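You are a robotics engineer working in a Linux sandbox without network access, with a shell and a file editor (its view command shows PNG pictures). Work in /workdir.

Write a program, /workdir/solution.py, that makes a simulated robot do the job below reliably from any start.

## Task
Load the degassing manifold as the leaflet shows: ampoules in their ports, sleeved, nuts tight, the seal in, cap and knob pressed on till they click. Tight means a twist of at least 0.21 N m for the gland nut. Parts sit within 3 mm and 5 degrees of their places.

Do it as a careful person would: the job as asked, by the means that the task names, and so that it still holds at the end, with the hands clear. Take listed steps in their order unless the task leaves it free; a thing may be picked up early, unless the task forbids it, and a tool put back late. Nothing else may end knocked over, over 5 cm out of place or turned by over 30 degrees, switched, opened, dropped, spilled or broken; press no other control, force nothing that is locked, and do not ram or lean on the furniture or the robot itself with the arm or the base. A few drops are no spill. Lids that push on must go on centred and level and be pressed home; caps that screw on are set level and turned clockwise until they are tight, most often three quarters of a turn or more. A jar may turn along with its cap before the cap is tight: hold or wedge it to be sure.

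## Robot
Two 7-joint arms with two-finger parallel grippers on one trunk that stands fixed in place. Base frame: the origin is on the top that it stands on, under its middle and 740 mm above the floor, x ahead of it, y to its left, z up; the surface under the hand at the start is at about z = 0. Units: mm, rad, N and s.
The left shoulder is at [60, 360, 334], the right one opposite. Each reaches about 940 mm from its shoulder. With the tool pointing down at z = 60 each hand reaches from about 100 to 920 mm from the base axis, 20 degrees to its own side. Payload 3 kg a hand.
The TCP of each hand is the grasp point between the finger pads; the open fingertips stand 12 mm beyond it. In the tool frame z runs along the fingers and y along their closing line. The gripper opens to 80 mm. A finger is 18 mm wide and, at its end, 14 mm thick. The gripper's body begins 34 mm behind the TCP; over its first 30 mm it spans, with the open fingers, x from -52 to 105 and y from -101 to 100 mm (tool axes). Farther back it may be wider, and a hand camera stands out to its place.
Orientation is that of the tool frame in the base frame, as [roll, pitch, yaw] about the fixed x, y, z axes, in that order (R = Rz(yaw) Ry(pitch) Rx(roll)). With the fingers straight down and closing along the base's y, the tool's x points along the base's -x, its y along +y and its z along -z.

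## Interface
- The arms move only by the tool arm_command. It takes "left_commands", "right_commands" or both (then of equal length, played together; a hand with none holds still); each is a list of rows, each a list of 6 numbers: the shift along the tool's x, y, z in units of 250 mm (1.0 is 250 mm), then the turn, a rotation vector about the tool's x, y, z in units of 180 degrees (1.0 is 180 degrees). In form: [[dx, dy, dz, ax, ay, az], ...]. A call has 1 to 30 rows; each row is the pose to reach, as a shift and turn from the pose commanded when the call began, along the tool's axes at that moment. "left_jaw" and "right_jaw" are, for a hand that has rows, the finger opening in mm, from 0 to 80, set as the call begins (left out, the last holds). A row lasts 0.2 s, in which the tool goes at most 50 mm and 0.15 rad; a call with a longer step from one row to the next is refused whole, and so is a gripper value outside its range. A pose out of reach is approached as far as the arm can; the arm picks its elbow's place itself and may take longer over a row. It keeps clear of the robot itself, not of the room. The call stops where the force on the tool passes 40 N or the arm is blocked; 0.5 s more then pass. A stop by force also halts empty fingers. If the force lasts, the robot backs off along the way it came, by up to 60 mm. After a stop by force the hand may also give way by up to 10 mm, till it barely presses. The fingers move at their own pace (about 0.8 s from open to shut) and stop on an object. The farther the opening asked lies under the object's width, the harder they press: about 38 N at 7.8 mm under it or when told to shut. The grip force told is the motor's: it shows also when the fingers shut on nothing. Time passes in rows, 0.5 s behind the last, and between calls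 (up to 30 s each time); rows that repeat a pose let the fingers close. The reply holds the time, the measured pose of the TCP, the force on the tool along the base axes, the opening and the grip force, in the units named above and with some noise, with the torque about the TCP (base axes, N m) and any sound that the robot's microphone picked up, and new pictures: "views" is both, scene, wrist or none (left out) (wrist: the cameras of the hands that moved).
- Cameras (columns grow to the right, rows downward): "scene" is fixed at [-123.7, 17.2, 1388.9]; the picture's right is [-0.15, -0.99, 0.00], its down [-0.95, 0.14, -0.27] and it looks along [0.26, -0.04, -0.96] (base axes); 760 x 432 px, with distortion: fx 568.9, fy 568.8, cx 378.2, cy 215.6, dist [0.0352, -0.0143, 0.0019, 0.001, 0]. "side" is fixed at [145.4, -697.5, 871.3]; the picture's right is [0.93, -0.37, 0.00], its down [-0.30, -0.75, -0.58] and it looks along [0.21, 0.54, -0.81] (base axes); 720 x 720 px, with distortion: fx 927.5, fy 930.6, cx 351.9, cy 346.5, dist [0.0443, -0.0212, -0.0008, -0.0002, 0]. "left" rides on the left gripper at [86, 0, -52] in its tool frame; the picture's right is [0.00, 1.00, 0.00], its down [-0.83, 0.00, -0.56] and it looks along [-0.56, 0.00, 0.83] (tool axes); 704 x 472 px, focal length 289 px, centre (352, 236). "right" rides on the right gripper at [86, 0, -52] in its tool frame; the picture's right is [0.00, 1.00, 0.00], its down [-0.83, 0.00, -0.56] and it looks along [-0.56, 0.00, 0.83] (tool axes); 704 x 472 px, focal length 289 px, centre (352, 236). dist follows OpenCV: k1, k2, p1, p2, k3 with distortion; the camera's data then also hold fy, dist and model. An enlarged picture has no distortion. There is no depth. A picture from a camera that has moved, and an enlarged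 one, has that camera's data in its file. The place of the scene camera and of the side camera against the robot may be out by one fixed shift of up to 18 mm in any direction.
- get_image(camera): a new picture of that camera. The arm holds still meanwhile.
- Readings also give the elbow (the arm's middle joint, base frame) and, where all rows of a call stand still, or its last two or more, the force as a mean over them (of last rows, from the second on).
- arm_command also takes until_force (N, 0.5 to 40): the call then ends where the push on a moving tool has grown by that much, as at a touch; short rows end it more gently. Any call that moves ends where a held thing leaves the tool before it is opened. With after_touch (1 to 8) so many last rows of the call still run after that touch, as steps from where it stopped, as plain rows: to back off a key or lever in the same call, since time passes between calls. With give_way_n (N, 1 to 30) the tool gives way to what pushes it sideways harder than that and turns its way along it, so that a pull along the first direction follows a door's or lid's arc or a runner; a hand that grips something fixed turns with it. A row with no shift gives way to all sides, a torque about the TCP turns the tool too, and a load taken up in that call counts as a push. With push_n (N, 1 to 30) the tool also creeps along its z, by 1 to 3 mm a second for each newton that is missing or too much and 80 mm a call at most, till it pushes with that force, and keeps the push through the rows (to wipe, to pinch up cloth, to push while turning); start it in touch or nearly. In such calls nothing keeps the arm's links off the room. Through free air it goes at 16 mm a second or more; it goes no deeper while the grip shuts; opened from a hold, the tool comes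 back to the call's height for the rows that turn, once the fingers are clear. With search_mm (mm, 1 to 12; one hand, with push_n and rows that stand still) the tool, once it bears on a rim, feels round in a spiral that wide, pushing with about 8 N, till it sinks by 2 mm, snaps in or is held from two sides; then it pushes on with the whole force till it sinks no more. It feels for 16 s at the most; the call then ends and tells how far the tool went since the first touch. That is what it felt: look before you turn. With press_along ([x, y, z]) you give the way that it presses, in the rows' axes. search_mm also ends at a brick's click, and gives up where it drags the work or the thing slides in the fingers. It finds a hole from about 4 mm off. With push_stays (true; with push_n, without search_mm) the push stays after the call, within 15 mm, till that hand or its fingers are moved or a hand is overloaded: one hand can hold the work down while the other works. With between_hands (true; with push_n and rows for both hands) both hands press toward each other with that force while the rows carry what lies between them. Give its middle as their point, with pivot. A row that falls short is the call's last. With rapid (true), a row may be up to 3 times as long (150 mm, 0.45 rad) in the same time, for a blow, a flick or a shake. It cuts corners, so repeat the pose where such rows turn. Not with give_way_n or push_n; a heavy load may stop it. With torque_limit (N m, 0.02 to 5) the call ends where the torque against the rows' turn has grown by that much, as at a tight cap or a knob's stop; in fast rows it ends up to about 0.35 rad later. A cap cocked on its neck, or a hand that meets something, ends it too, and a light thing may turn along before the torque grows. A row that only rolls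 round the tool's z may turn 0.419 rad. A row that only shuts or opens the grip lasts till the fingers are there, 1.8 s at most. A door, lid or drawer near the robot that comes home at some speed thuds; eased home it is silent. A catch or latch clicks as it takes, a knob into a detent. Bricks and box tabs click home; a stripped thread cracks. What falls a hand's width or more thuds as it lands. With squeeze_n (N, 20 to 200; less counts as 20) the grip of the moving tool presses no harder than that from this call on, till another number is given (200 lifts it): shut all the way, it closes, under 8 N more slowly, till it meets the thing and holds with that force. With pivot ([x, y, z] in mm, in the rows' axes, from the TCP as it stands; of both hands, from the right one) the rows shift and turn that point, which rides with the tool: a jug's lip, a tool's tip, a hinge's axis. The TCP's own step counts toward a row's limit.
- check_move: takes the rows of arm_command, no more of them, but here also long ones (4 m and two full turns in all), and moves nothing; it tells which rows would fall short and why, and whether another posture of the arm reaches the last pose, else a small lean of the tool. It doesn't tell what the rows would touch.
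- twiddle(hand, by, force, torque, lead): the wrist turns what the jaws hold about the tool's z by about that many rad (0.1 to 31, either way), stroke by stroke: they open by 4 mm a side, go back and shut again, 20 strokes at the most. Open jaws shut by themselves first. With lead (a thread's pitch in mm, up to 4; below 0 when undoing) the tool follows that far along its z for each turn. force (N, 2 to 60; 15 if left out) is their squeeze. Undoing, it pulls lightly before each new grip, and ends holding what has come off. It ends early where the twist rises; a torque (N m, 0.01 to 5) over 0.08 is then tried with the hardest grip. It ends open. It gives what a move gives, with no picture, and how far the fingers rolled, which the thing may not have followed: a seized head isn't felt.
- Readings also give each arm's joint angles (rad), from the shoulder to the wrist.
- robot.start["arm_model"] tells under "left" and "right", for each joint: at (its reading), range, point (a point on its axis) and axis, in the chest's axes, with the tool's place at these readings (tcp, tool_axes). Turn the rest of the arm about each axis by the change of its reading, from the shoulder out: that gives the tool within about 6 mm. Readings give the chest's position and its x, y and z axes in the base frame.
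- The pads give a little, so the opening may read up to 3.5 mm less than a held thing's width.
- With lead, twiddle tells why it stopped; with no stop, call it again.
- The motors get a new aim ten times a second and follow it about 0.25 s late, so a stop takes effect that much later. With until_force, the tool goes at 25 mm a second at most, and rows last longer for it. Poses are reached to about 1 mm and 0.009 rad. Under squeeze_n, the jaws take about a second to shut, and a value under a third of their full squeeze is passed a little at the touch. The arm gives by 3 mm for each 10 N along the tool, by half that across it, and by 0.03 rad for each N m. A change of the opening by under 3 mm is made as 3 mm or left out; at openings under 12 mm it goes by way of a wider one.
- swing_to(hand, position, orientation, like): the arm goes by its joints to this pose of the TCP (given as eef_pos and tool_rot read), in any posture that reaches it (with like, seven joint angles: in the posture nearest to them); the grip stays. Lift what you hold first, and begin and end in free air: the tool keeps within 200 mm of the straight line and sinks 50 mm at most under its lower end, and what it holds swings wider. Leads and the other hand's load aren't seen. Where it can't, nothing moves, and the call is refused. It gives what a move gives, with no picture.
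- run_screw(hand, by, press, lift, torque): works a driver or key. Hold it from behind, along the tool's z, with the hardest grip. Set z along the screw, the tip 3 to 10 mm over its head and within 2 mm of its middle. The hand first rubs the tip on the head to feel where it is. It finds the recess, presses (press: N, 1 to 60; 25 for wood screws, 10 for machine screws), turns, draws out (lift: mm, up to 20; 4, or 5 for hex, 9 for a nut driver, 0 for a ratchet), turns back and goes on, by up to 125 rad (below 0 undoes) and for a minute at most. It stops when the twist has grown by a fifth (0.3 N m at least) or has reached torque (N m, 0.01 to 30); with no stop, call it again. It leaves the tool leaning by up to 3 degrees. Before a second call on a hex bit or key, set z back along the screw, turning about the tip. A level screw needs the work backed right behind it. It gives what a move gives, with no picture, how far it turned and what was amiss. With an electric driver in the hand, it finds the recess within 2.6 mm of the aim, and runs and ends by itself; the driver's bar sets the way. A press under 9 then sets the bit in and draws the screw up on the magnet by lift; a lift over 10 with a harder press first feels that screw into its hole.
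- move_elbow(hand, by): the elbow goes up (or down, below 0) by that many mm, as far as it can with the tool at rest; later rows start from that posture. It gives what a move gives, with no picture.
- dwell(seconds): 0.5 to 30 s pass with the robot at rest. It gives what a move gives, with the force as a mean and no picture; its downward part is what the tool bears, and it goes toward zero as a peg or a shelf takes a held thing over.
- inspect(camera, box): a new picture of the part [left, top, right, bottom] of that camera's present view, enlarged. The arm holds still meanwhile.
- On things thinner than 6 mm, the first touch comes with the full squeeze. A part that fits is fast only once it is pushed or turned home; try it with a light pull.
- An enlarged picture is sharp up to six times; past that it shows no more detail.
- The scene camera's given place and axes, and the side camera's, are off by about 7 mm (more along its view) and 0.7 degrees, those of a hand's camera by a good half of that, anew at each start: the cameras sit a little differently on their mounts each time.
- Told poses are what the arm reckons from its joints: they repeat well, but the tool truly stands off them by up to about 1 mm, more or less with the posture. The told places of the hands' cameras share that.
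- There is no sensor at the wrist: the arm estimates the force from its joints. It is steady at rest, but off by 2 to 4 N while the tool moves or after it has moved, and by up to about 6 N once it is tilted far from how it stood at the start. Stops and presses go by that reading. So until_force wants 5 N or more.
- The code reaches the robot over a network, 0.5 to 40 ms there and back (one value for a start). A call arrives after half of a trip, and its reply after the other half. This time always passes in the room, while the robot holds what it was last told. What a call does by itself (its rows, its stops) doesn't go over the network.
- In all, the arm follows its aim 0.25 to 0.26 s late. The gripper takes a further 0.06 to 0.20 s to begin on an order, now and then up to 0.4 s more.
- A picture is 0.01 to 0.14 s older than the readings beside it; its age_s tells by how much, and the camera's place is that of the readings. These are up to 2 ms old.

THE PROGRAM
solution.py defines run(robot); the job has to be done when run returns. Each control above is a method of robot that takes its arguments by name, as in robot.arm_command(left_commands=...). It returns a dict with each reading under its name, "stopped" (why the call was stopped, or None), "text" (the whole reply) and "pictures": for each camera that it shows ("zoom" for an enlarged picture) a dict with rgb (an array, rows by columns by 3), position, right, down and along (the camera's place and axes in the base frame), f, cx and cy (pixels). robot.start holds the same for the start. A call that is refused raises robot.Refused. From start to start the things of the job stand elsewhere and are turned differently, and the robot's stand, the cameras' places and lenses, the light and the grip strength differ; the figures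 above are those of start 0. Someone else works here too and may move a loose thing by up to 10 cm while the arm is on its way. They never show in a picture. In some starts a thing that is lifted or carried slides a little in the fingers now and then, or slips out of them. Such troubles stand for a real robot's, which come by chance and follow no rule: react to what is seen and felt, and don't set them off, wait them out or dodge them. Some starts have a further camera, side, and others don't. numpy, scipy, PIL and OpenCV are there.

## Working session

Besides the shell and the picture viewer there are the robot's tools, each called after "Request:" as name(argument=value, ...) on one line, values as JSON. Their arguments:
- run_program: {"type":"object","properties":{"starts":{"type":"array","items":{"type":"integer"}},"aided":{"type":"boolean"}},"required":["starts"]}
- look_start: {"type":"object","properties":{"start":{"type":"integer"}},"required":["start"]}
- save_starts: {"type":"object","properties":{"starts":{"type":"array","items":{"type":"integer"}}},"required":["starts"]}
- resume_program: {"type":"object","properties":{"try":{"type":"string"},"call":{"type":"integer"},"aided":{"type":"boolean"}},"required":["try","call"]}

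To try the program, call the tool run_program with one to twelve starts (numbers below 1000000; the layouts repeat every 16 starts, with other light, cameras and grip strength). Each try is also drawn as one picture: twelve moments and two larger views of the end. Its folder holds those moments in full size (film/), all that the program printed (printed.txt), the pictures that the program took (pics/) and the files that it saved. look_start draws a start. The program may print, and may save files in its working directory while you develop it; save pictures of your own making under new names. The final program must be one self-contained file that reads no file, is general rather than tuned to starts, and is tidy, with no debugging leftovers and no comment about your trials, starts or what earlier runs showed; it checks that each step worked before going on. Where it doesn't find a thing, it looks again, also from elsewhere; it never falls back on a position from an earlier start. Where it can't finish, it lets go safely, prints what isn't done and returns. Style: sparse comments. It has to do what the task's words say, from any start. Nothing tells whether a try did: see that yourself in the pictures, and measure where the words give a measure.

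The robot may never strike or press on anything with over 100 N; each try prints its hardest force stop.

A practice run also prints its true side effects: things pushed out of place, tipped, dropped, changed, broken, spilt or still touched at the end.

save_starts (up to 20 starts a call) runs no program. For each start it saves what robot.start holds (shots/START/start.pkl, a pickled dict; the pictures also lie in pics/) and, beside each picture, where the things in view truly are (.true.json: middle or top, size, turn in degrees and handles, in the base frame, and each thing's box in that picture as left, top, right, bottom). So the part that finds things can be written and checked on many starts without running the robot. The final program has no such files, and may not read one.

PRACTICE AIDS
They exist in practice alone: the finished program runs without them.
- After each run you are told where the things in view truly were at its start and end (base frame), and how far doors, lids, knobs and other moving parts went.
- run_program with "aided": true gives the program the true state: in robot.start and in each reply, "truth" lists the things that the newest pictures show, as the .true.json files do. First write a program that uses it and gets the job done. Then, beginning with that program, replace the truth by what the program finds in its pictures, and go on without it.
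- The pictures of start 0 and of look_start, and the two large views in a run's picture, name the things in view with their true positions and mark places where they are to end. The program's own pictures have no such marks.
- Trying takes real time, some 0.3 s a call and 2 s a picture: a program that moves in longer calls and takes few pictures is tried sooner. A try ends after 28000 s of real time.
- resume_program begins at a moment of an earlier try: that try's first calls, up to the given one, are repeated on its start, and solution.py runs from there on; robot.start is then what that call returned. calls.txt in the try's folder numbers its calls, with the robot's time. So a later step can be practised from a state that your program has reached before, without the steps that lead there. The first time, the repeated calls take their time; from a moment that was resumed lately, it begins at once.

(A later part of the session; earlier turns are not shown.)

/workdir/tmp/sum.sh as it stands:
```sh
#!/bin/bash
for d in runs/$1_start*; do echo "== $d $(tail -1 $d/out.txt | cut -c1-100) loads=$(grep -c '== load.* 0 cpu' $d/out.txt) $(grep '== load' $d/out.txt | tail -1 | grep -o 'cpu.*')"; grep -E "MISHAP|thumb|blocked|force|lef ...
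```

Request:
run_program(starts=[258,265,266,274,281,282,248,252,254,255,257,263])

```text
start 258: the program ran to its end; ended at 1203 s after 821 calls; force stops 0; side effects: none; picture: runs/053_start258/film.png
truly, at the start (base frame, mm): green banded ampoule middle [356.0, 129.0, 32.0], turned -90.0 degrees; seal sleeve middle [361.0, 470.0, 6.0], turned 78.0 degrees; red banded ampoule middle [356.0, 213.0, 32.0], turned -90.0 degrees; seal sleeve middle [135.0, 233.0, 6.0], turned 130.0 degrees; yellow banded ampoule middle [356.0, 87.0, 32.0], turned -90.0 degrees; blue banded ampoule middle [356.0, 171.0, 32.0], turned -90.0 degrees; seal sleeve middle [57.0, 231.0, 6.0], turned 71.0 degrees; port seal middle [152.0, 437.0, 6.0], turned 121.0 degrees; gland nut middle [450.0, -29.0, 12.0], turned -126.0 degrees; gland nut middle [80.0, 35.0, 12.0], turned 97.0 degrees; gland nut middle [372.0, -188.0, 12.0], turned -119.0 degrees; gland nut middle [199.0, -109.0, 12.0], turned -2.0 degrees; port cap middle [230.0, 418.0, 10.0], turned -135.0 degrees; vent knob middle [59.0, 98.0, 9.0], turned 68.0 degrees; manifold leaflet middle [493.0, 247.0, 133.0], turned -91.0 degrees; ring binder middle [491.0, 750.0, 159.0], turned -90.0 degrees
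truly, at the end (base frame, mm): green banded ampoule middle [236.0, 243.0, 70.0], turned -75.0 degrees; red banded ampoule middle [235.0, 182.0, 70.0], turned -60.0 degrees; seal sleeve middle [236.0, 244.0, 60.0], turned 114.0 degrees; yellow banded ampoule middle [236.0, 120.0, 70.0], turned -46.0 degrees; blue banded ampoule middle [235.0, 58.0, 70.0], turned -60.0 degrees; seal sleeve middle [235.0, 120.0, 60.0], turned 124.0 degrees; gland nut middle [236.0, 243.0, 58.0], turned -136.0 degrees; gland nut middle [235.0, 119.0, 58.0], turned 78.0 degrees; gland nut middle [236.0, 181.0, 58.0], turned -74.0 degrees; gland nut middle [235.0, 57.0, 58.0], turned -100.0 degrees; port cap middle [236.0, 305.0, 59.0], turned -49.0 degrees; vent knob middle [235.0, -5.0, 63.0], turned 24.0 degrees

start 265: the program ran to its end; ended at 826 s after 601 calls; force stops 0; side effects: none; picture: runs/053_start265/film.png
truly, at the start (base frame, mm): green banded ampoule middle [406.0, 229.0, 32.0], turned -90.0 degrees; seal sleeve middle [403.0, 409.0, 6.0], turned 139.0 degrees; red banded ampoule middle [406.0, 313.0, 32.0], turned -90.0 degrees; seal sleeve middle [392.0, 503.0, 6.0], turned 101.0 degrees; yellow banded ampoule middle [406.0, 187.0, 32.0], turned -90.0 degrees; seal sleeve middle [274.0, 518.0, 6.0], turned -146.0 degrees; blue banded ampoule middle [406.0, 271.0, 32.0], turned -90.0 degrees; seal sleeve middle [471.0, 558.0, 6.0], turned 30.0 degrees; port seal middle [259.0, 596.0, 6.0], turned 83.0 degrees; gland nut middle [242.0, -36.0, 12.0], turned 6.0 degrees; gland nut middle [327.0, -118.0, 12.0], turned 29.0 degrees; gland nut middle [393.0, -20.0, 12.0], turned -163.0 degrees; gland nut middle [149.0, -7.0, 12.0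], turned -12.0 degrees; port cap middle [111.0, 246.0, 10.0], turned -121.0 degrees; vent knob middle [418.0, 101.0, 9.0], turned 46.0 degrees; manifold leaflet middle [571.0, 230.0, 133.0], turned -93.0 degrees
truly, at the end (base frame, mm): green banded ampoule middle [286.0, 342.0, 70.0], turned -75.0 degrees; seal sleeve middle [286.0, 218.0, 60.0], turned 101.0 degrees; red banded ampoule middle [286.0, 280.0, 70.0], turned -90.0 degrees; seal sleeve middle [285.0, 156.0, 60.0], turned 63.0 degrees; yellow banded ampoule middle [286.0, 218.0, 70.0], turned -90.0 degrees; seal sleeve middle [286.0, 343.0, 60.0], turned 148.0 degrees; blue banded ampoule middle [286.0, 157.0, 70.0], turned -90.0 degrees; seal sleeve middle [287.0, 280.0, 60.0], turned -2.0 degrees; port seal middle [287.0, 404.0, 60.0], turned -65.0 degrees; gland nut middle [286.0, 280.0, 58.0], turned 22.0 degrees; gland nut middle [285.0, 156.0, 58.0], turned 58.0 degrees; gland nut middle [286.0, 342.0, 58.0], turned -130.0 degrees; gland nut middle [286.0, 218.0, 58.0], turned -33.0 degrees; port cap middle [286.0, 404.0, 59.0], turned 96.0 degrees; vent knob middle [285.0, 94.0, 63.0], turned 122.0 degrees

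start 266: the program ran to its end; ended at 1064 s after 736 calls; force stops 0; side effects: none; picture: runs/053_start266/film.png
truly, at the start (base frame, mm): green banded ampoule middle [356.0, 179.0, 32.0], turned -90.0 degrees; seal sleeve middle [97.0, 222.0, 6.0], turned 103.0 degrees; red banded ampoule middle [356.0, 263.0, 32.0], turned -90.0 degrees; seal sleeve middle [357.0, 529.0, 6.0], turned 45.0 degrees; yellow banded ampoule middle [356.0, 137.0, 32.0], turned -90.0 degrees; seal sleeve middle [410.0, 415.0, 6.0], turned -24.0 degrees; blue banded ampoule middle [356.0, 221.0, 32.0], turned -90.0 degrees; seal sleeve middle [129.0, 264.0, 6.0], turned -39.0 degrees; port seal middle [153.0, 465.0, 6.0], turned -37.0 degrees; gland nut middle [33.0, -153.0, 12.0], turned -130.0 degrees; gland nut middle [346.0, -84.0, 12.0], turned -67.0 degrees; gland nut middle [186.0, -193.0, 12.0], turned -111.0 degrees; gland nut middle [233.0, -100.0, 12.0], turned 61.0 degrees; port cap middle [419.0, 561.0, 10.0], turned -22.0 degrees; vent knob middle [127.0, 139.0, 9.0], turned -38.0 degrees; manifold leaflet middle [517.0, 115.0, 133.0], turned -94.0 degrees
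truly, at the end (base frame, mm): green banded ampoule middle [236.0, 292.0, 70.0], turned -75.0 degrees; seal sleeve middle [237.0, 292.0, 60.0], turned -173.0 degrees; red banded ampoule middle [236.0, 230.0, 70.0], turned -75.0 degrees; seal sleeve middle [236.0, 230.0, 60.0], turned 30.0 degrees; yellow banded ampoule middle [236.0, 169.0, 70.0], turned -90.0 degrees; seal sleeve middle [235.0, 106.0, 60.0], turned -25.0 degrees; blue banded ampoule middle [236.0, 106.0, 70.0], turned -90.0 degrees; seal sleeve middle [236.0, 168.0, 60.0], turned -69.0 degrees; port seal middle [236.0, 355.0, 60.0], turned -38.0 degrees; gland nut middle [236.0, 230.0, 58.0], turned 66.0 degrees; gland nut middle [236.0, 292.0, 58.0], turned 24.0 degrees; gland nut middle [235.0, 106.0, 58.0], turned -26.0 degrees; gland nut middle [236.0, 168.0, 58.0], turned 43.0 degrees; port cap middle [236.0, 354.0, 59.0], turned 55.0 degrees; vent knob middle [235.0, 44.0, 63.0], turned -53.0 degrees

start 274: the program ran to its end; ended at 935 s after 649 calls; force stops 0; side effects: none; picture: runs/053_start274/film.png
truly, at the start (base frame, mm): green banded ampoule middle [356.0, 129.0, 32.0], turned -90.0 degrees; seal sleeve middle [361.0, 471.0, 6.0], turned 78.0 degrees; red banded ampoule middle [356.0, 213.0, 32.0], turned -90.0 degrees; seal sleeve middle [135.0, 233.0, 6.0], turned 130.0 degrees; yellow banded ampoule middle [356.0, 87.0, 32.0], turned -90.0 degrees; blue banded ampoule middle [356.0, 171.0, 32.0], turned -90.0 degrees; seal sleeve middle [57.0, 231.0, 6.0], turned 71.0 degrees; port seal middle [152.0, 437.0, 6.0], turned 121.0 degrees; gland nut middle [450.0, -29.0, 12.0], turned -126.0 degrees; gland nut middle [80.0, 35.0, 12.0],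 turned 97.0 degrees; gland nut middle [372.0, -188.0, 12.0], turned -119.0 degrees; gland nut middle [199.0, -109.0, 12.0], turned -2.0 degrees; port cap middle [230.0, 418.0, 10.0], turned -135.0 degrees; vent knob middle [59.0, 98.0, 9.0], turned 68.0 degrees; manifold leaflet middle [493.0, 247.0, 133.0], turned -91.0 degrees; ring binder middle [491.0, 750.0, 159.0], turned -90.0 degrees
truly, at the end (base frame, mm): green banded ampoule middle [236.0, 243.0, 70.0], turned -75.0 degrees; seal sleeve middle [236.0, 57.0, 60.0], turned 33.0 degrees; red banded ampoule middle [236.0, 181.0, 70.0], turned -45.0 degrees; seal sleeve middle [236.0, 181.0, 60.0], turned -133.0 degrees; yellow banded ampoule middle [236.0, 119.0, 70.0], turned -60.0 degrees; blue banded ampoule middle [236.0, 57.0, 70.0], turned -60.0 degrees; seal sleeve middle [236.0, 119.0, 60.0], turned 49.0 degrees; port seal middle [236.0, 305.0, 60.0], turned -10.0 degrees; gland nut middle [236.0, 243.0, 58.0], turned -123.0 degrees; gland nut middle [236.0, 181.0, 58.0], turned 139.0 degrees; gland nut middle [236.0, 119.0, 58.0], turned -101.0 degrees; gland nut middle [236.0, 57.0, 58.0], turned 14.0 degrees; port cap middle [236.0, 305.0, 59.0], turned -82.0 degrees; vent knob middle [236.0, -5.0, 63.0], turned -82.0 degrees

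start 281: the program ran to its end; ended at 867 s after 616 calls; force stops 0; side effects: none; picture: runs/053_start281/film.png
truly, at the start (base frame, mm): green banded ampoule middle [406.0, 229.0, 32.0], turned -90.0 degrees; seal sleeve middle [403.0, 409.0, 6.0], turned 139.0 degrees; red banded ampoule middle [406.0, 313.0, 32.0], turned -90.0 degrees; seal sleeve middle [392.0, 503.0, 6.0], turned 101.0 degrees; yellow banded ampoule middle [406.0, 187.0, 32.0], turned -90.0 degrees; seal sleeve middle [274.0, 518.0, 6.0], turned -146.0 degrees; blue banded ampoule middle [406.0, 271.0, 32.0], turned -90.0 degrees; seal sleeve middle [471.0, 558.0, 6.0], turned 30.0 degrees; port seal middle [259.0, 596.0, 6.0], turned 83.0 degrees; gland nut middle [242.0, -36.0, 12.0], turned 6.0 degrees; gland nut middle [327.0, -118.0, 12.0], turned 29.0 degrees; gland nut middle [393.0, -20.0, 12.0], turned -163.0 degrees; gland nut middle [149.0, -7.0, 12.0], turned -12.0 degrees; port cap middle [111.0, 246.0, 10.0], turned -121.0 degrees; vent knob middle [418.0, 101.0, 9.0], turned 46.0 degrees; degassing manifold block middle [286.0, 250.0, 33.0], turned -90.0 degrees
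truly, at the end (base frame, mm): green banded ampoule middle [286.0, 342.0, 70.0], turned -75.0 degrees; seal sleeve middle [286.0, 218.0, 60.0], turned 86.0 degrees; red banded ampoule middle [286.0, 280.0, 70.0], turned -90.0 degrees; seal sleeve middle [285.0, 156.0, 60.0], turned 47.0 degrees; yellow banded ampoule middle [286.0, 218.0, 70.0], turned -90.0 degrees; seal sleeve middle [286.0, 342.0, 60.0], turned 146.0 degrees; blue banded ampoule middle [285.0, 157.0, 70.0], turned -90.0 degrees; seal sleeve middle [286.0, 281.0, 60.0], turned -2.0 degrees; gland nut middle [286.0, 280.0, 58.0], turned 18.0 degrees; gland nut middle [286.0, 156.0, 58.0], turned 52.0 degrees; gland nut middle [286.0, 342.0, 58.0], turned -133.0 degrees; gland nut middle [286.0, 218.0, 58.0], turned -30.0 degrees; port cap middle [286.0, 404.0, 59.0], turned 97.0 degrees; vent knob middle [285.0, 94.0, 63.0], turned 121.0 degrees

start 282: the program ran to its end; ended at 1010 s after 711 calls; force stops 0; side effects: none; picture: runs/053_start282/film.png
truly, at the start (base frame, mm): green banded ampoule middle [356.0, 179.0, 32.0], turned -90.0 degrees; seal sleeve middle [97.0, 222.0, 6.0], turned 103.0 degrees; red banded ampoule middle [356.0, 263.0, 32.0], turned -90.0 degrees; seal sleeve middle [357.0, 529.0, 6.0], turned 45.0 degrees; yellow banded ampoule middle [356.0, 137.0, 32.0], turned -90.0 degrees; seal sleeve middle [410.0, 415.0, 6.0], turned -24.0 degrees; blue banded ampoule middle [356.0, 221.0, 32.0], turned -90.0 degrees; seal sleeve middle [129.0, 264.0, 6.0], turned -39.0 degrees; port seal middle [153.0, 465.0, 6.0], turned -37.0 degrees; gland nut middle [33.0, -153.0, 12.0], turned -130.0 degrees; gland nut middle [346.0, -84.0, 12.0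], turned -67.0 degrees; gland nut middle [186.0, -193.0, 12.0], turned -111.0 degrees; gland nut middle [233.0, -100.0, 12.0], turned 61.0 degrees; port cap middle [419.0, 561.0, 10.0], turned -22.0 degrees; vent knob middle [127.0, 139.0, 9.0], turned -38.0 degrees; manifold leaflet middle [517.0, 115.0, 133.0], turned -94.0 degrees
truly, at the end (base frame, mm): green banded ampoule middle [236.0, 292.0, 70.0], turned -76.0 degrees; seal sleeve middle [235.0, 230.0, 60.0], turned -175.0 degrees; red banded ampoule middle [236.0, 229.0, 70.0], turned -76.0 degrees; seal sleeve middle [234.0, 167.0, 60.0], turned -1.0 degrees; yellow banded ampoule middle [235.0, 167.0, 70.0], turned -90.0 degrees; seal sleeve middle [234.0, 105.0, 60.0], turned -25.0 degrees; blue banded ampoule middle [234.0, 106.0, 70.0], turned -90.0 degrees; gland nut middle [236.0, 291.0, 58.0], turned 59.0 degrees; gland nut middle [235.0, 229.0, 58.0], turned -7.0 degrees; gland nut middle [234.0, 167.0, 58.0], turned -27.0 degrees; gland nut middle [234.0, 105.0, 58.0], turned 35.0 degrees; port cap middle [237.0, 353.0, 59.0], turned 53.0 degrees; vent knob middle [233.0, 43.0, 63.0], turned -53.0 degrees

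start 248: the program ran to its end; ended at 792 s after 580 calls; force stops 1, the hardest at 40 N; side effects: none; picture: runs/053_start248/film.png
truly, at the start (base frame, mm): green banded ampoule middle [456.0, -21.0, 32.0], turned -90.0 degrees; seal sleeve middle [421.0, 93.0, 6.0], turned -155.0 degrees; red banded ampoule middle [456.0, 63.0, 32.0], turned -90.0 degrees; seal sleeve middle [154.0, 239.0, 6.0], turned 47.0 degrees; yellow banded ampoule middle [456.0, -63.0, 32.0], turned -90.0 degrees; seal sleeve middle [330.0, 325.0, 6.0], turned 149.0 degrees; blue banded ampoule middle [456.0, 21.0, 32.0], turned -90.0 degrees; seal sleeve middle [286.0, 387.0, 6.0], turned -23.0 degrees; port seal middle [170.0, 377.0, 6.0], turned -176.0 degrees; gland nut middle [492.0, -219.0, 12.0], turned -156.0 degrees; gland nut middle [181.0, -134.0, 12.0], turned -88.0 degrees; gland nut middle [168.0, -38.0, 12.0], turned -65.0 degrees; gland nut middle [307.0, -343.0, 12.0], turned 178.0 degrees; port cap middle [210.0, 93.0, 10.0], turned -147.0 degrees; vent knob middle [459.0, -300.0, 9.0], turned 172.0 degrees; manifold leaflet middle [613.0, 84.0, 133.0], turned -94.0 degrees
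truly, at the end (base frame, mm): green banded ampoule middle [336.0, 93.0, 70.0], turned -61.0 degrees; seal sleeve middle [336.0, -31.0, 60.0], turned 161.0 degrees; red banded ampoule middle [336.0, 31.0, 70.0], turned -61.0 degrees; seal sleeve middle [336.0, 32.0, 60.0], turned 78.0 degrees; yellow banded ampoule middle [336.0, -31.0, 70.0], turned -60.0 degrees; blue banded ampoule middle [336.0, -93.0, 70.0], turned -120.0 degrees; seal sleeve middle [336.0, -92.0, 60.0], turned -114.0 degrees; port seal middle [336.0, 155.0, 60.0], turned 97.0 degrees; gland nut middle [336.0, 93.0, 58.0], turned -109.0 degrees; gland nut middle [336.0, -31.0, 58.0], turned -71.0 degrees; gland nut middle [336.0, -93.0, 58.0], turned -35.0 degrees; gland nut middle [336.0, 31.0, 58.0], turned 67.0 degrees; port cap middle [336.0, 155.0, 59.0], turned -132.0 degrees; vent knob middle [335.0, -155.0, 63.0], turned 172.0 degrees

start 252: the program ran to its end; ended at 788 s after 570 calls; force stops 1, the hardest at 40 N; side effects: none; picture: runs/053_start252/film.png
truly, at the start (base frame, mm): green banded ampoule middle [456.0, 179.0, 32.0], turned -90.0 degrees; seal sleeve middle [150.0, 242.0, 6.0], turned -133.0 degrees; red banded ampoule middle [456.0, 263.0, 32.0], turned -90.0 degrees; seal sleeve middle [300.0, 540.0, 6.0], turned -31.0 degrees; yellow banded ampoule middle [456.0, 137.0, 32.0], turned -90.0 degrees; seal sleeve middle [177.0, 307.0, 6.0], turned -56.0 degrees; blue banded ampoule middle [456.0, 221.0, 32.0], turned -90.0 degrees; seal sleeve middle [415.0, 493.0, 6.0], turned -49.0 degrees; port seal middle [449.0, 335.0, 6.0], turned 9.0 degrees; gland nut middle [195.0, -224.0, 12.0], turned 154.0 degrees; gland nut middle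 [466.0, -66.0, 12.0], turned -5.0 degrees; gland nut middle [147.0, 17.0, 12.0], turned -74.0 degrees; gland nut middle [365.0, -53.0, 12.0], turned 113.0 degrees; port cap middle [240.0, 489.0, 10.0], turned -25.0 degrees; vent knob middle [147.0, 132.0, 9.0], turned -9.0 degrees; manifold leaflet middle [605.0, 146.0, 133.0], turned -88.0 degrees
truly, at the end (base frame, mm): green banded ampoule middle [336.0, 293.0, 70.0], turned -61.0 degrees; seal sleeve middle [336.0, 230.0, 60.0], turned -58.0 degrees; red banded ampoule middle [336.0, 231.0, 70.0], turned -60.0 degrees; seal sleeve middle [335.0, 168.0, 60.0], turned -175.0 degrees; yellow banded ampoule middle [336.0, 169.0, 70.0], turned -75.0 degrees; seal sleeve middle [336.0, 293.0, 60.0], turned -39.0 degrees; blue banded ampoule middle [335.0, 107.0, 70.0], turned -46.0 degrees; seal sleeve middle [336.0, 107.0, 60.0], turned -109.0 degrees; port seal middle [336.0, 354.0, 60.0], turned -6.0 degrees; gland nut middle [335.0, 107.0, 58.0], turned 174.0 degrees; gland nut middle [336.0, 293.0, 58.0], turned 54.0 degrees; gland nut middle [335.0, 169.0, 58.0], turned -88.0 degrees; gland nut middle [336.0, 231.0, 58.0], turned 149.0 degrees; port cap middle [336.0, 355.0, 59.0], turned -131.0 degrees; vent knob middle [335.0, 45.0, 63.0], turned -25.0 degrees

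start 254: the program ran to its end; ended at 853 s after 617 calls; force stops 3, the hardest at 40 N; side effects: none; picture: runs/053_start254/film.png
truly, at the start (base frame, mm): green banded ampoule middle [456.0, -221.0, 32.0], turned -90.0 degrees; seal sleeve middle [399.0, 171.0, 6.0], turned 142.0 degrees; red banded ampoule middle [456.0, -137.0, 32.0], turned -90.0 degrees; seal sleeve middle [227.0, 79.0, 6.0], turned -150.0 degrees; yellow banded ampoule middle [456.0, -263.0, 32.0], turned -90.0 degrees; seal sleeve middle [423.0, -141.0, 6.0], turned 85.0 degrees; blue banded ampoule middle [456.0, -179.0, 32.0], turned -90.0 degrees; seal sleeve middle [499.0, 83.0, 6.0], turned 108.0 degrees; port seal middle [457.0, 36.0, 6.0], turned 146.0 degrees; gland nut middle [231.0, -605.0, 12.0], turned 131.0 degrees; gland nut middle [209.0, -302.0, 12.0], turned -171.0 degrees; gland nut middle [483.0, -376.0, 12.0], turned -23.0 degrees; gland nut middle [254.0, -463.0, 12.0], turned 17.0 degrees; port cap middle [156.0, -24.0, 10.0], turned 44.0 degrees; vent knob middle [390.0, -536.0, 9.0], turned -2.0 degrees; manifold leaflet middle [630.0, -200.0, 133.0], turned -90.0 degrees
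truly, at the end (base frame, mm): green banded ampoule middle [335.0, -107.0, 70.0], turned -60.0 degrees; seal sleeve middle [335.0, -169.0, 60.0], turned 81.0 degrees; red banded ampoule middle [335.0, -169.0, 70.0], turned -90.0 degrees; seal sleeve middle [335.0, -293.0, 60.0], turned -165.0 degrees; yellow banded ampoule middle [335.0, -231.0, 70.0], turned -90.0 degrees; seal sleeve middle [335.0, -231.0, 60.0], turned 29.0 degrees; blue banded ampoule middle [335.0, -293.0, 70.0], turned -105.0 degrees; seal sleeve middle [335.0, -107.0, 60.0], turned 62.0 degrees; port seal middle [335.0, -45.0, 60.0], turned 115.0 degrees; gland nut middle [335.0, -293.0, 58.0], turned -96.0 degrees; gland nut middle [335.0, -107.0, 58.0], turned 145.0 degrees; gland nut middle [335.0, -231.0, 58.0], turned -10.0 degrees; gland nut middle [335.0, -169.0, 58.0], turned -12.0 degrees; port cap middle [335.0, -45.0, 59.0], turned 44.0 degrees; vent knob middle [334.0, -355.0, 63.0], turned -45.0 degrees

start 255: the program ran to its end; ended at 699 s after 531 calls; force stops 0; side effects: none; picture: runs/053_start255/film.png
truly, at the start (base frame, mm): green banded ampoule middle [456.0, 79.0, 32.0], turned -90.0 degrees; seal sleeve middle [411.0, 373.0, 6.0], turned 176.0 degrees; red banded ampoule middle [456.0, 163.0, 32.0], turned -90.0 degrees; seal sleeve middle [425.0, 214.0, 6.0], turned 152.0 degrees; yellow banded ampoule middle [456.0, 37.0, 32.0], turned -90.0 degrees; seal sleeve middle [343.0, 512.0, 6.0], turned -5.0 degrees; blue banded ampoule middle [456.0, 121.0, 32.0], turned -90.0 degrees; seal sleeve middle [262.0, 416.0, 6.0], turned -145.0 degrees; port seal middle [469.0, 392.0, 6.0], turned 161.0 degrees; gland nut middle [366.0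, -180.0, 12.0], turned 95.0 degrees; gland nut middle [213.0, -5.0, 12.0], turned -29.0 degrees; gland nut middle [432.0, -92.0, 12.0], turned 3.0 degrees; gland nut middle [288.0, -251.0, 12.0], turned 137.0 degrees; port cap middle [188.0, 118.0, 10.0], turned -132.0 degrees; vent knob middle [528.0, -225.0, 9.0], turned 166.0 degrees; manifold leaflet middle [624.0, 99.0, 133.0], turned -90.0 degrees
truly, at the end (base frame, mm): green banded ampoule middle [336.0, 193.0, 70.0], turned -60.0 degrees; seal sleeve middle [335.0, 69.0, 60.0], turned 131.0 degrees; red banded ampoule middle [336.0, 131.0, 70.0], turned -60.0 degrees; seal sleeve middle [336.0, 194.0, 60.0], turned 136.0 degrees; yellow banded ampoule middle [336.0, 69.0, 70.0], turned -60.0 degrees; seal sleeve middle [335.0, 7.0, 60.0], turned -104.0 degrees; blue banded ampoule middle [336.0, 7.0, 70.0], turned -60.0 degrees; seal sleeve middle [335.0, 132.0, 60.0], turned -101.0 degrees; port seal middle [337.0, 255.0, 60.0], turned -154.0 degrees; gland nut middle [335.0, 7.0, 58.0], turned 80.0 degrees; gland nut middle [336.0, 131.0, 58.0], turned -48.0 degrees; gland nut middle [336.0, 193.0, 58.0], turned 47.0 degrees; gland nut middle [335.0, 69.0, 58.0], turned 170.0 degrees; port cap middle [336.0, 255.0, 59.0], turned -149.0 degrees; vent knob middle [335.0, -55.0, 63.0], turned 136.0 degrees

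start 257: the program ran to its end; ended at 802 s after 576 calls; force stops 1, the hardest at 40 N; side effects: none; picture: runs/053_start257/film.png
truly, at the start (base frame, mm): green banded ampoule middle [406.0, 129.0, 32.0], turned -90.0 degrees; seal sleeve middle [445.0, 338.0, 6.0], turned 94.0 degrees; red banded ampoule middle [406.0, 213.0, 32.0], turned -90.0 degrees; seal sleeve middle [191.0, 179.0, 6.0], turned 37.0 degrees; yellow banded ampoule middle [406.0, 87.0, 32.0], turned -90.0 degrees; seal sleeve middle [257.0, 406.0, 6.0], turned 113.0 degrees; blue banded ampoule middle [406.0, 171.0, 32.0], turned -90.0 degrees; seal sleeve middle [386.0, 421.0, 6.0], turned -60.0 degrees; port seal middle [384.0, 495.0, 6.0], turned -179.0 degrees; gland nut middle [326.0, -238.0, 12.0], turned -34.0 degrees; gland nut middle [101.0, 159.0, 12.0], turned -157.0 degrees; gland nut middle [204.0, -115.0, 12.0], turned -146.0 degrees; gland nut middle [446.0, 72.0, 12.0], turned -6.0 degrees; port cap middle [218.0, 523.0, 10.0], turned -4.0 degrees; vent knob middle [292.0, -117.0, 9.0], turned -93.0 degrees; manifold leaflet middle [580.0, 150.0, 133.0], turned -90.0 degrees
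truly, at the end (base frame, mm): green banded ampoule middle [286.0, 244.0, 70.0], turned -61.0 degrees; seal sleeve middle [285.0, 120.0, 60.0], turned 139.0 degrees; red banded ampoule middle [286.0, 182.0, 70.0], turned -60.0 degrees; seal sleeve middle [286.0, 182.0, 60.0], turned 6.0 degrees; yellow banded ampoule middle [286.0, 120.0, 70.0], turned -75.0 degrees; seal sleeve middle [286.0, 244.0, 60.0], turned -180.0 degrees; blue banded ampoule middle [285.0, 58.0, 70.0], turned -90.0 degrees; seal sleeve middle [286.0, 58.0, 60.0], turned -136.0 degrees; port seal middle [286.0, 306.0, 60.0], turned 113.0 degrees; gland nut middle [285.0, 120.0, 58.0], turned -78.0 degrees; gland nut middle [285.0, 182.0, 58.0], turned 127.0 degrees; gland nut middle [285.0, 58.0, 58.0], turned -151.0 degrees; gland nut middle [286.0, 244.0, 58.0], turned 26.0 degrees; port cap middle [286.0, 306.0, 59.0], turned -82.0 degrees; vent knob middle [285.0, -4.0, 63.0], turned -75.0 degrees

start 263: the program ran to its end; ended at 838 s after 603 calls; force stops 3, the hardest at 40 N; side effects: none; picture: runs/053_start263/film.png
truly, at the start (base frame, mm): green banded ampoule middle [456.0, -221.0, 32.0], turned -90.0 degrees; seal sleeve middle [474.0, 115.0, 6.0], turned 21.0 degrees; red banded ampoule middle [456.0, -137.0, 32.0], turned -90.0 degrees; seal sleeve middle [177.0, 104.0, 6.0], turned 142.0 degrees; yellow banded ampoule middle [456.0, -263.0, 32.0], turned -90.0 degrees; seal sleeve middle [549.0, 48.0, 6.0], turned 2.0 degrees; blue banded ampoule middle [456.0, -179.0, 32.0], turned -90.0 degrees; seal sleeve middle [137.0, -134.0, 6.0], turned -122.0 degrees; port seal middle [364.0, 100.0, 6.0], turned 20.0 degrees; gland nut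 middle [453.0, -361.0, 12.0], turned 151.0 degrees; gland nut middle [154.0, -484.0, 12.0], turned 31.0 degrees; gland nut middle [309.0, -475.0, 12.0], turned -77.0 degrees; gland nut middle [208.0, -254.0, 12.0], turned 103.0 degrees; port cap middle [203.0, -79.0, 10.0], turned 162.0 degrees; vent knob middle [287.0, -540.0, 9.0], turned -168.0 degrees; manifold leaflet middle [626.0, -253.0, 133.0], turned -90.0 degrees
truly, at the end (base frame, mm): green banded ampoule middle [334.0, -107.0, 70.0], turned -90.0 degrees; seal sleeve middle [334.0, -169.0, 60.0], turned -26.0 degrees; red banded ampoule middle [334.0, -168.0, 70.0], turned -105.0 degrees; seal sleeve middle [333.0, -293.0, 60.0], turned 66.0 degrees; yellow banded ampoule middle [334.0, -230.0, 70.0], turned -90.0 degrees; seal sleeve middle [335.0, -107.0, 60.0], turned -59.0 degrees; blue banded ampoule middle [333.0, -293.0, 70.0], turned -106.0 degrees; seal sleeve middle [334.0, -231.0, 60.0], turned -108.0 degrees; port seal middle [335.0, -44.0, 60.0], turned -11.0 degrees; gland nut middle [333.0, -230.0, 58.0], turned 160.0 degrees; gland nut middle [333.0, -292.0, 58.0], turned -40.0 degrees; gland nut middle [334.0, -168.0, 58.0], turned -38.0 degrees; gland nut middle [334.0, -106.0, 58.0], turned 93.0 degrees; port cap middle [335.0, -44.0, 59.0], turned 162.0 degrees; vent knob middle [332.0, -354.0, 63.0], turned -11.0 degrees
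```

```bash
cd /workdir; bash tmp/sum.sh 053 | grep -v "stopped in row" | cut -c1-260; cat runs/053_start*/printed.txt | head; for s in 258 274 281 282 248; do echo == $s; grep -E "== load|seated|verify" runs/053_start$s/out.txt | awk '/== load/{n=$5} /seated/{z=$0; sub(/.*seated /,"",z); sub(/\].*/,"]",z)} /verify/{ if(n=="sleeve"||n=="seal") printf "%s %s %.2f; ", n, z, $4}'; echo; done
```

```text
== runs/053_start248 END loads=15 cpu 56.5
58 89.5 MISHAP clear_corners 0 the hand met something on its way down
301 412.3 swing_to ['heard: thud', 'stopped (left hand): the held thing left the tool; the commanded pose ']
302 413.8 MISHAP load 0 the part slipped out of the fingers
321 439.5 MISHAP load 1 the nut did not go home
329 450.9 MISHAP load 2 the nut did not go home
333 454.9 MISHAP load 3 the nut sits askew in the fingers
336 456.7 MISHAP load 4 the nut sits askew in the fingers
== runs/053_start252 END loads=15 cpu 68.7
91 158.6 MISHAP clear_corners 0 the sleeve has been moved
== runs/053_start254 END loads=15 cpu 70.9
211 288.2 MISHAP load 0 the part slipped out of the fingers
377 511.1 MISHAP load 0 the nut has been moved
611 845.5 thumb 0.5999999999999943 [-0.3, -1.6, 1.7] True
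== runs/053_start255 END loads=15 cpu 44.9
337 433.1 MISHAP load 0 the nut has been moved
== runs/053_start257 END loads=15 cpu 62.1
376 525.3 swing_to ['stopped (left hand): the held thing left the tool; the commanded pose ']
377 526.8 MISHAP load 0 the part slipped out of the fingers
== runs/053_start258 END loads=15 cpu 142.4
80 121.4 MISHAP clear_corners 0 the part slipped out of the fingers
92 141.0 MISHAP clear_corners 1 the hand met something on its way down
198 337.2 MISHAP clear_corners 2 the cap has been moved
570 830.6 swing_to ['stopped (left hand): the held thing left the tool; the commanded pose ']
571 832.1 MISHAP load 0 the part slipped out of the fingers
577 839.4 MISHAP load 1 the nut has been moved
677 980.8 MISHAP load 0 the seal did not go home
692 1007.2 MISHAP load 0 the cap has been moved
743 1085.1 MISHAP load 1 the cap has been moved
748 1093.3 MISHAP load 2 the cap has been moved
== runs/053_start263 END loads=15 cpu 76.1
== runs/053_start265 END loads=15 cpu 73.8
22 23.4 MISHAP calibrate 0 there is no place to look from
== runs/053_start266 END loads=15 cpu 106.6
13 8.7 MISHAP overlook 0 the left arm cannot get there
34 32.5 MISHAP calibrate 0 there is no place to look from
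78 105.0 MISHAP clear_corners 0 the right arm cannot get there
210 311.4 MISHAP load 0 the sleeve has been moved
504 729.0 MISHAP load 0 the part slipped out of the fingers
== runs/053_start274 END loads=15 cpu 93.5
401 597.3 MISHAP load 0 the part slipped out of the fingers
== runs/053_start281 END loads=15 cpu 73.7
21 23.1 MISHAP calibrate 0 there is no place to look from
== runs/053_start282 END loads=15 cpu 104.8
21 23.3 MISHAP calibrate 0 there is no place to look from
78 127.2 MISHAP clear_corners 0 the right arm cannot get there
== 258
sleeve [ 0.17  0.16 53.93] 0.72; sleeve [-0.37  0.44 54.14] 0.67; sleeve [-0.01  0.1  54.06] 0.72; sleeve [-0.34  0.08 53.94] 0.61; seal [-0.48 -2.03 52.88] 1.08; 
== 274
sleeve [ 0.46  0.23 54.08] 0.43; sleeve [ 0.12  0.34 53.82] 0.61; sleeve [-0.44  0.22 53.73] 0.62; sleeve [ 0.25  0.02 53.85] 0.55; seal [ 0.43  0.45 54.1 ] 1.05; 
== 281
sleeve [ 0.38  0.75 53.93] 0.31; sleeve [ 0.01  0.69 53.98] 0.39; sleeve [ 0.47  1.05 53.79] 0.57; sleeve [-0.01  0.37 53.86] 0.67; seal [ 0.08 -0.18 54.04] 1.30; 
== 282
sleeve [ 0.19  0.39 54.41] 0.63; sleeve [-0.4   0.2  53.97] 0.61; sleeve [-0.12  0.48 54.03] 0.72; sleeve [ 0.14  0.88 53.85] 0.57; seal [-0.16  0.44 53.75] 1.13; 
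== 248
sleeve [ 0.26  0.41 54.03] 0.38; sleeve [ 0.21  0.18 53.63] 0.41; sleeve [ 0.66  0.43 54.09] 0.38; sleeve [-0.11  0.27 53.96] 0.38; seal [ 0.29  0.32 53.43] 1.00; 
```

View /workdir/runs/053_start258/film.png

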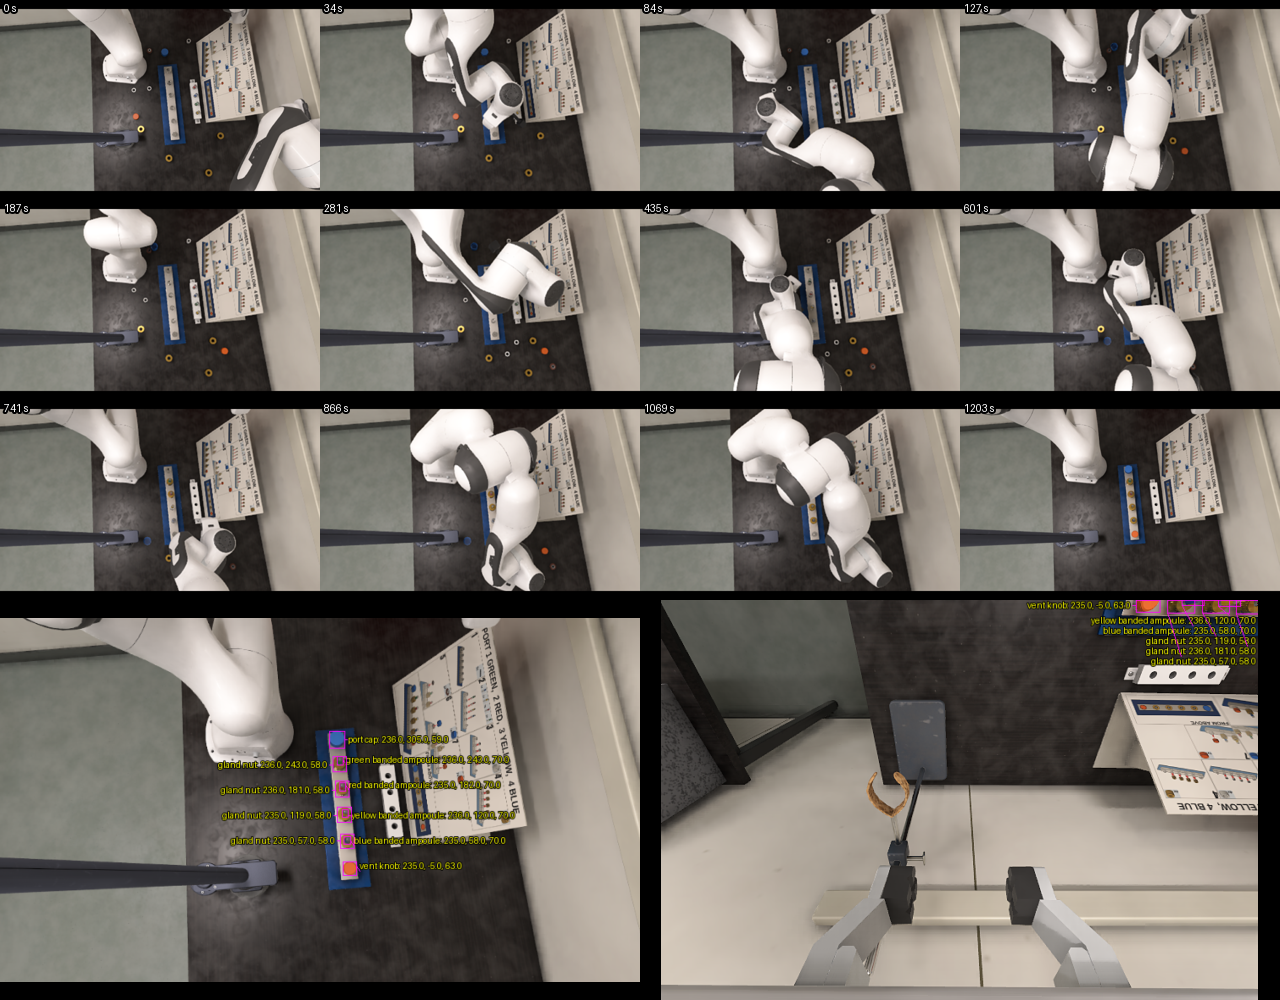

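```bash
cd /workdir && cp solution.py /tmp/solution_053.py; awk '$1>=295 && $1<=365' runs/053_start248/out.txt | grep -v "  swing" | cut -c1-250; echo; awk '$1>=668 && $1<=800' runs/053_start258/out.txt | grep -v "  swing" | cut -c1-270
```

```text
299 409.3 picked <brass nut [ 0. -0. 20.] [-0.  0. -1.]> 30.4
301 412.3 swing_to ['heard: thud', 'stopped (left hand): the held thing left the tool; the commanded pose ']
302 413.8 MISHAP load 0 the part slipped out of the fingers
302 413.8 == load nut brass 31 1 cpu 41.6
302 413.8 gaze [ 330.   -211.83   12.  ] 280 [('nut', 'brass')]
308 421.5 approach <brass nut [ 321.5 -230.6    0. ] [0. 0. 1.]> <brass nut [ 321.1 -230.7    0. ] [0. 0. 1.]> <left cost 2.2 at [ 321. -231.   75.] z [ 0.  0. -1.] y [0.97 0.26 0.  ] open 46.0>
313 428.5 picked <brass nut [-0.  -0.  19.9] [-0.  0. -1.]> 29.4
318 433.6 aim <brass nut [-0.  -0.  21.7] [ 0.  0. -1.]> [336.83  -0.94   0.  ] [-0.49  0.21 -0.18]
321 439.5 seated [ 0.51 -0.39 63.92] [0.4, 0.0, 1.1] False
321 439.5 MISHAP load 1 the nut did not go home
322 441.2 == load nut brass 31 2 cpu 45.2
326 444.8 aim <brass nut [ 0.   0.  21.6] [ 0.  0. -1.]> [336.71  -1.24   0.  ] [ 0.06  0.38 -0.34]
329 450.9 seated [ 0.26 -0.32 63.66] [-0.2, 1.3, 0.7] False
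329 450.9 MISHAP load 2 the nut did not go home
330 452.6 == load nut brass 31 3 cpu 45.6
333 454.9 MISHAP load 3 the nut sits askew in the fingers
333 454.9 == load nut brass 31 4 cpu 46.0
336 456.7 MISHAP load 4 the nut sits askew in the fingers
336 456.7 == load nut brass 31 5 cpu 46.3
344 469.0 put <brass nut [536.7 373.8   0. ] [0. 0. 1.]> <left cost 1.7 at [537. 374.  77.] z [ 0.  0. -1.] y [0.5  0.87 0.  ] open 45.4>
347 470.9 approach <brass nut [536.7 373.8   0. ] [0. 0. 1.]> <brass nut [534.8 374.4   0. ] [0. 0. 1.]> <left cost 2.8 at [535. 374.  75.] z [ 0.  0. -1.] y [0.5  0.87 0.  ] open 46.0>
352 477.7 picked <brass nut [-0.3 -0.  19.8] [ 0.  0. -1.]> 29.4
357 483.0 aim <brass nut [-0.5 -0.1 19.8] [-0.  0. -1.]> [337.    -0.79   0.  ] [-0.31 -0.33  0.14]
360 489.1 seated [-0.41  0.37 51.54] [1.1, 1.2, 3.0] False

671 971.6 picked <brown seal [ 0.1 -0.  16.4] [ 0.  0. -1.]> 26.4
676 979.1 aim <brown seal [ 0.2  0.3 18.1] [ 0.  0. -1.]> [235.87 151.32  -0.01] [-0.17  0.29 -0.24]
677 980.8 seated [ 0.03  0.49 56.56] [-0.8, 4.0, 5.0] False
677 980.8 MISHAP load 0 the seal did not go home
678 981.9 == load seal brown 155 1 cpu 115.4
682 986.9 aim <brown seal [-0.2  0.5 18. ] [ 0.  0. -1.]> [235.43 150.72  -0.01] [-0.38 -0.23  0.38]
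684 998.2 arm_command ['the right tool went since the first touch: [-1.2, -2.6, -3.8]', 'stopped in row 3 (right hand): it sank and bears again, or is held fro']
685 999.8 seated [-0.48 -2.03 52.88] [-2.1, 1.9, -0.2] False
688 1001.8 verify 1.0823634448081672
688 1001.8 == load cap blue 155 0 cpu 116.2
692 1007.2 MISHAP load 0 the cap has been moved
692 1007.2 == load cap blue 155 1 cpu 117.6
692 1007.2 free <blue cap [105.  -23.1  20. ] [ 0.  0. -1.]> <left cost 5.0 at [108. -25.  71.] z [-0.46  0.27 -0.85] y [-0.5  -0.87  0.  ] open 52.0>
697 1020.6 approach <blue cap [105.  -23.1  20. ] [ 0.  0. -1.]> <blue cap [103.6 -23.5  20. ] [ 0.  0. -1.]> <left cost 5.0 at [106. -25.  71.] z [-0.46  0.27 -0.85] y [-0.5  -0.87  0.  ] open 52.0>
702 1028.2 picked <blue cap [-4.5  0.  -1.6] [ 0.53 -0.    0.85]> 35.0
710 1042.6 put <blue cap [365.4 -57.9  18. ] [-0.5   0.87  0.  ]> <left cost 1.0 at [363. -54.  78.] z [-0.39  0.68 -0.62] y [0.87 0.5  0.  ] open 51.0>
710 1042.6 free <blue cap [365.4 -57.9  18. ] [-0.5   0.87  0.  ]> <left cost -4.1 at [362. -52.  74.] z [-0.28  0.49 -0.83] y [0.87 0.5  0.  ] open 52.0>
713 1045.9 approach <blue cap [365.4 -57.9  18. ] [-0.5   0.87  0.  ]> <blue cap [363.4 -62.9  18. ] [-0.51  0.86  0.  ]> <left cost -4.1 at [360. -57.  74.] z [-0.29  0.49 -0.83] y [0.86 0.51 0.  ] open 52.0>
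718 1052.3 picked <blue cap [-6.3 -0.  -2.7] [0.83 0.   0.56]> 35.6
725 1062.2 put <blue cap [365.4 -57.9  18. ] [-0.5   0.87  0.  ]> <left cost 0.3 at [362. -52.  75.] z [-0.38  0.65 -0.66] y [0.87 0.5  0.  ] open 51.6>
725 1062.2 free <blue cap [365.4 -57.9  18. ] [-0.5   0.87  0.  ]> <left cost -4.1 at [362. -52.  74.] z [-0.28  0.49 -0.83] y [0.87 0.5  0.  ] open 52.0>
728 1065.4 approach <blue cap [365.4 -57.9  18. ] [-0.5   0.87  0.  ]> <blue cap [368.2 -53.6  18. ] [-0.49  0.87  0.  ]> <left cost -4.1 at [365. -48.  74.] z [-0.28  0.49 -0.83] y [0.87 0.49 0.  ] open 52.0>
733 1072.0 picked <blue cap [-6.3 -0.  -3.3] [0.83 0.   0.56]> 35.4
740 1081.9 put <blue cap [365.4 -57.9  18. ] [-0.5   0.87  0.  ]> <left cost 0.3 at [362. -52.  75.] z [-0.38  0.65 -0.66] y [0.87 0.5  0.  ] open 51.4>
740 1081.9 free <blue cap [365.4 -57.9  18. ] [-0.5   0.87  0.  ]> <left cost -4.1 at [362. -52.  74.] z [-0.28  0.49 -0.83] y [0.87 0.5  0.  ] open 52.0>
743 1085.1 MISHAP load 1 the cap has been moved
743 1085.1 == load cap blue 155 2 cpu 130.5
748 1093.3 MISHAP load 2 the cap has been moved
748 1093.3 == load cap blue 155 3 cpu 131.5
748 1093.3 free <blue cap [339.1 -14.1  20. ] [ 0.  0. -1.]> <right cost 6.1 at [340. -17.  71.] z [-0.14  0.51 -0.85] y [-0.97 -0.26  0.  ] open 52.0>
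751 1101.4 approach <blue cap [339.1 -14.1  20. ] [ 0.  0. -1.]> <blue cap [338.5 -13.6  20. ] [ 0.  0. -1.]> <right cost 6.1 at [339. -17.  71.] z [-0.14  0.51 -0.85] y [-0.97 -0.26  0.  ] open 52.0>
756 1108.2 picked <blue cap [-4.9 -0.  -1.4] [0.53 0.   0.85]> 35.1
764 1122.2 put <blue cap [ 455.5 -190.6   18. ] [ 0.5  -0.87  0.  ]> <right cost 1.6 at [ 458. -194.   78.] z [ 0.39 -0.68 -0.62] y [-0.87 -0.5   0.  ] open 51.1>
764 1122.2 free <blue cap [ 455.5 -190.6   18. ] [ 0.5  -0.87  0.  ]> <right cost -17.6 at [ 462. -202.   74.] z [-0.22  0.38 -0.9 ] y [-0.87 -0.5   0.  ] open 52.0>
768 1129.0 approach <blue cap [ 455.5 -190.6   18. ] [ 0.5  -0.87  0.  ]> <blue cap [ 458.2 -185.6   18. ] [ 0.49 -0.87  0.  ]> <right cost -17.6 at [ 464. -197.   74.] z [-0.21  0.38 -0.9 ] y [-0.87 -0.49  0.  ] open 52.0>
773 1135.8 picked <blue cap [-10.4  -0.    6.4] [ 0.9   0.   -0.43]> 35.4
781 1149.5 put <blue cap [ 460.4 -199.3    0. ] [0. 0. 1.]> <right cost 1.4 at [ 460. -199.   71.] z [ 0.39 -0.68 -0.62] y [-0.87 -0.5   0.  ] open 51.4>
785 1153.4 approach <blue cap [ 460.4 -199.3    0. ] [0. 0. 1.]> <blue cap [ 462.4 -200.4    0. ] [0. 0. 1.]> <right cost 3.3 at [ 462. -200.   71.] z [ 0.  0. -1.] y [-0.97  0.26  0.  ] open 52.0>
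790 1160.1 picked <blue cap [ 0.  -0.  15.5] [ 0.  0. -1.]> 35.4
795 1167.8 aim <blue cap [-0.5 -0.1 15.5] [ 0.  0. -1.]> [235.76 150.66  -0.01] [-0.65  0.04 -0.57]
798 1173.2 arm_command ['heard: snap']
798 1173.2 seated [-0.25  0.64 49.23] [-0.7, 1.6, -1.0] True
```

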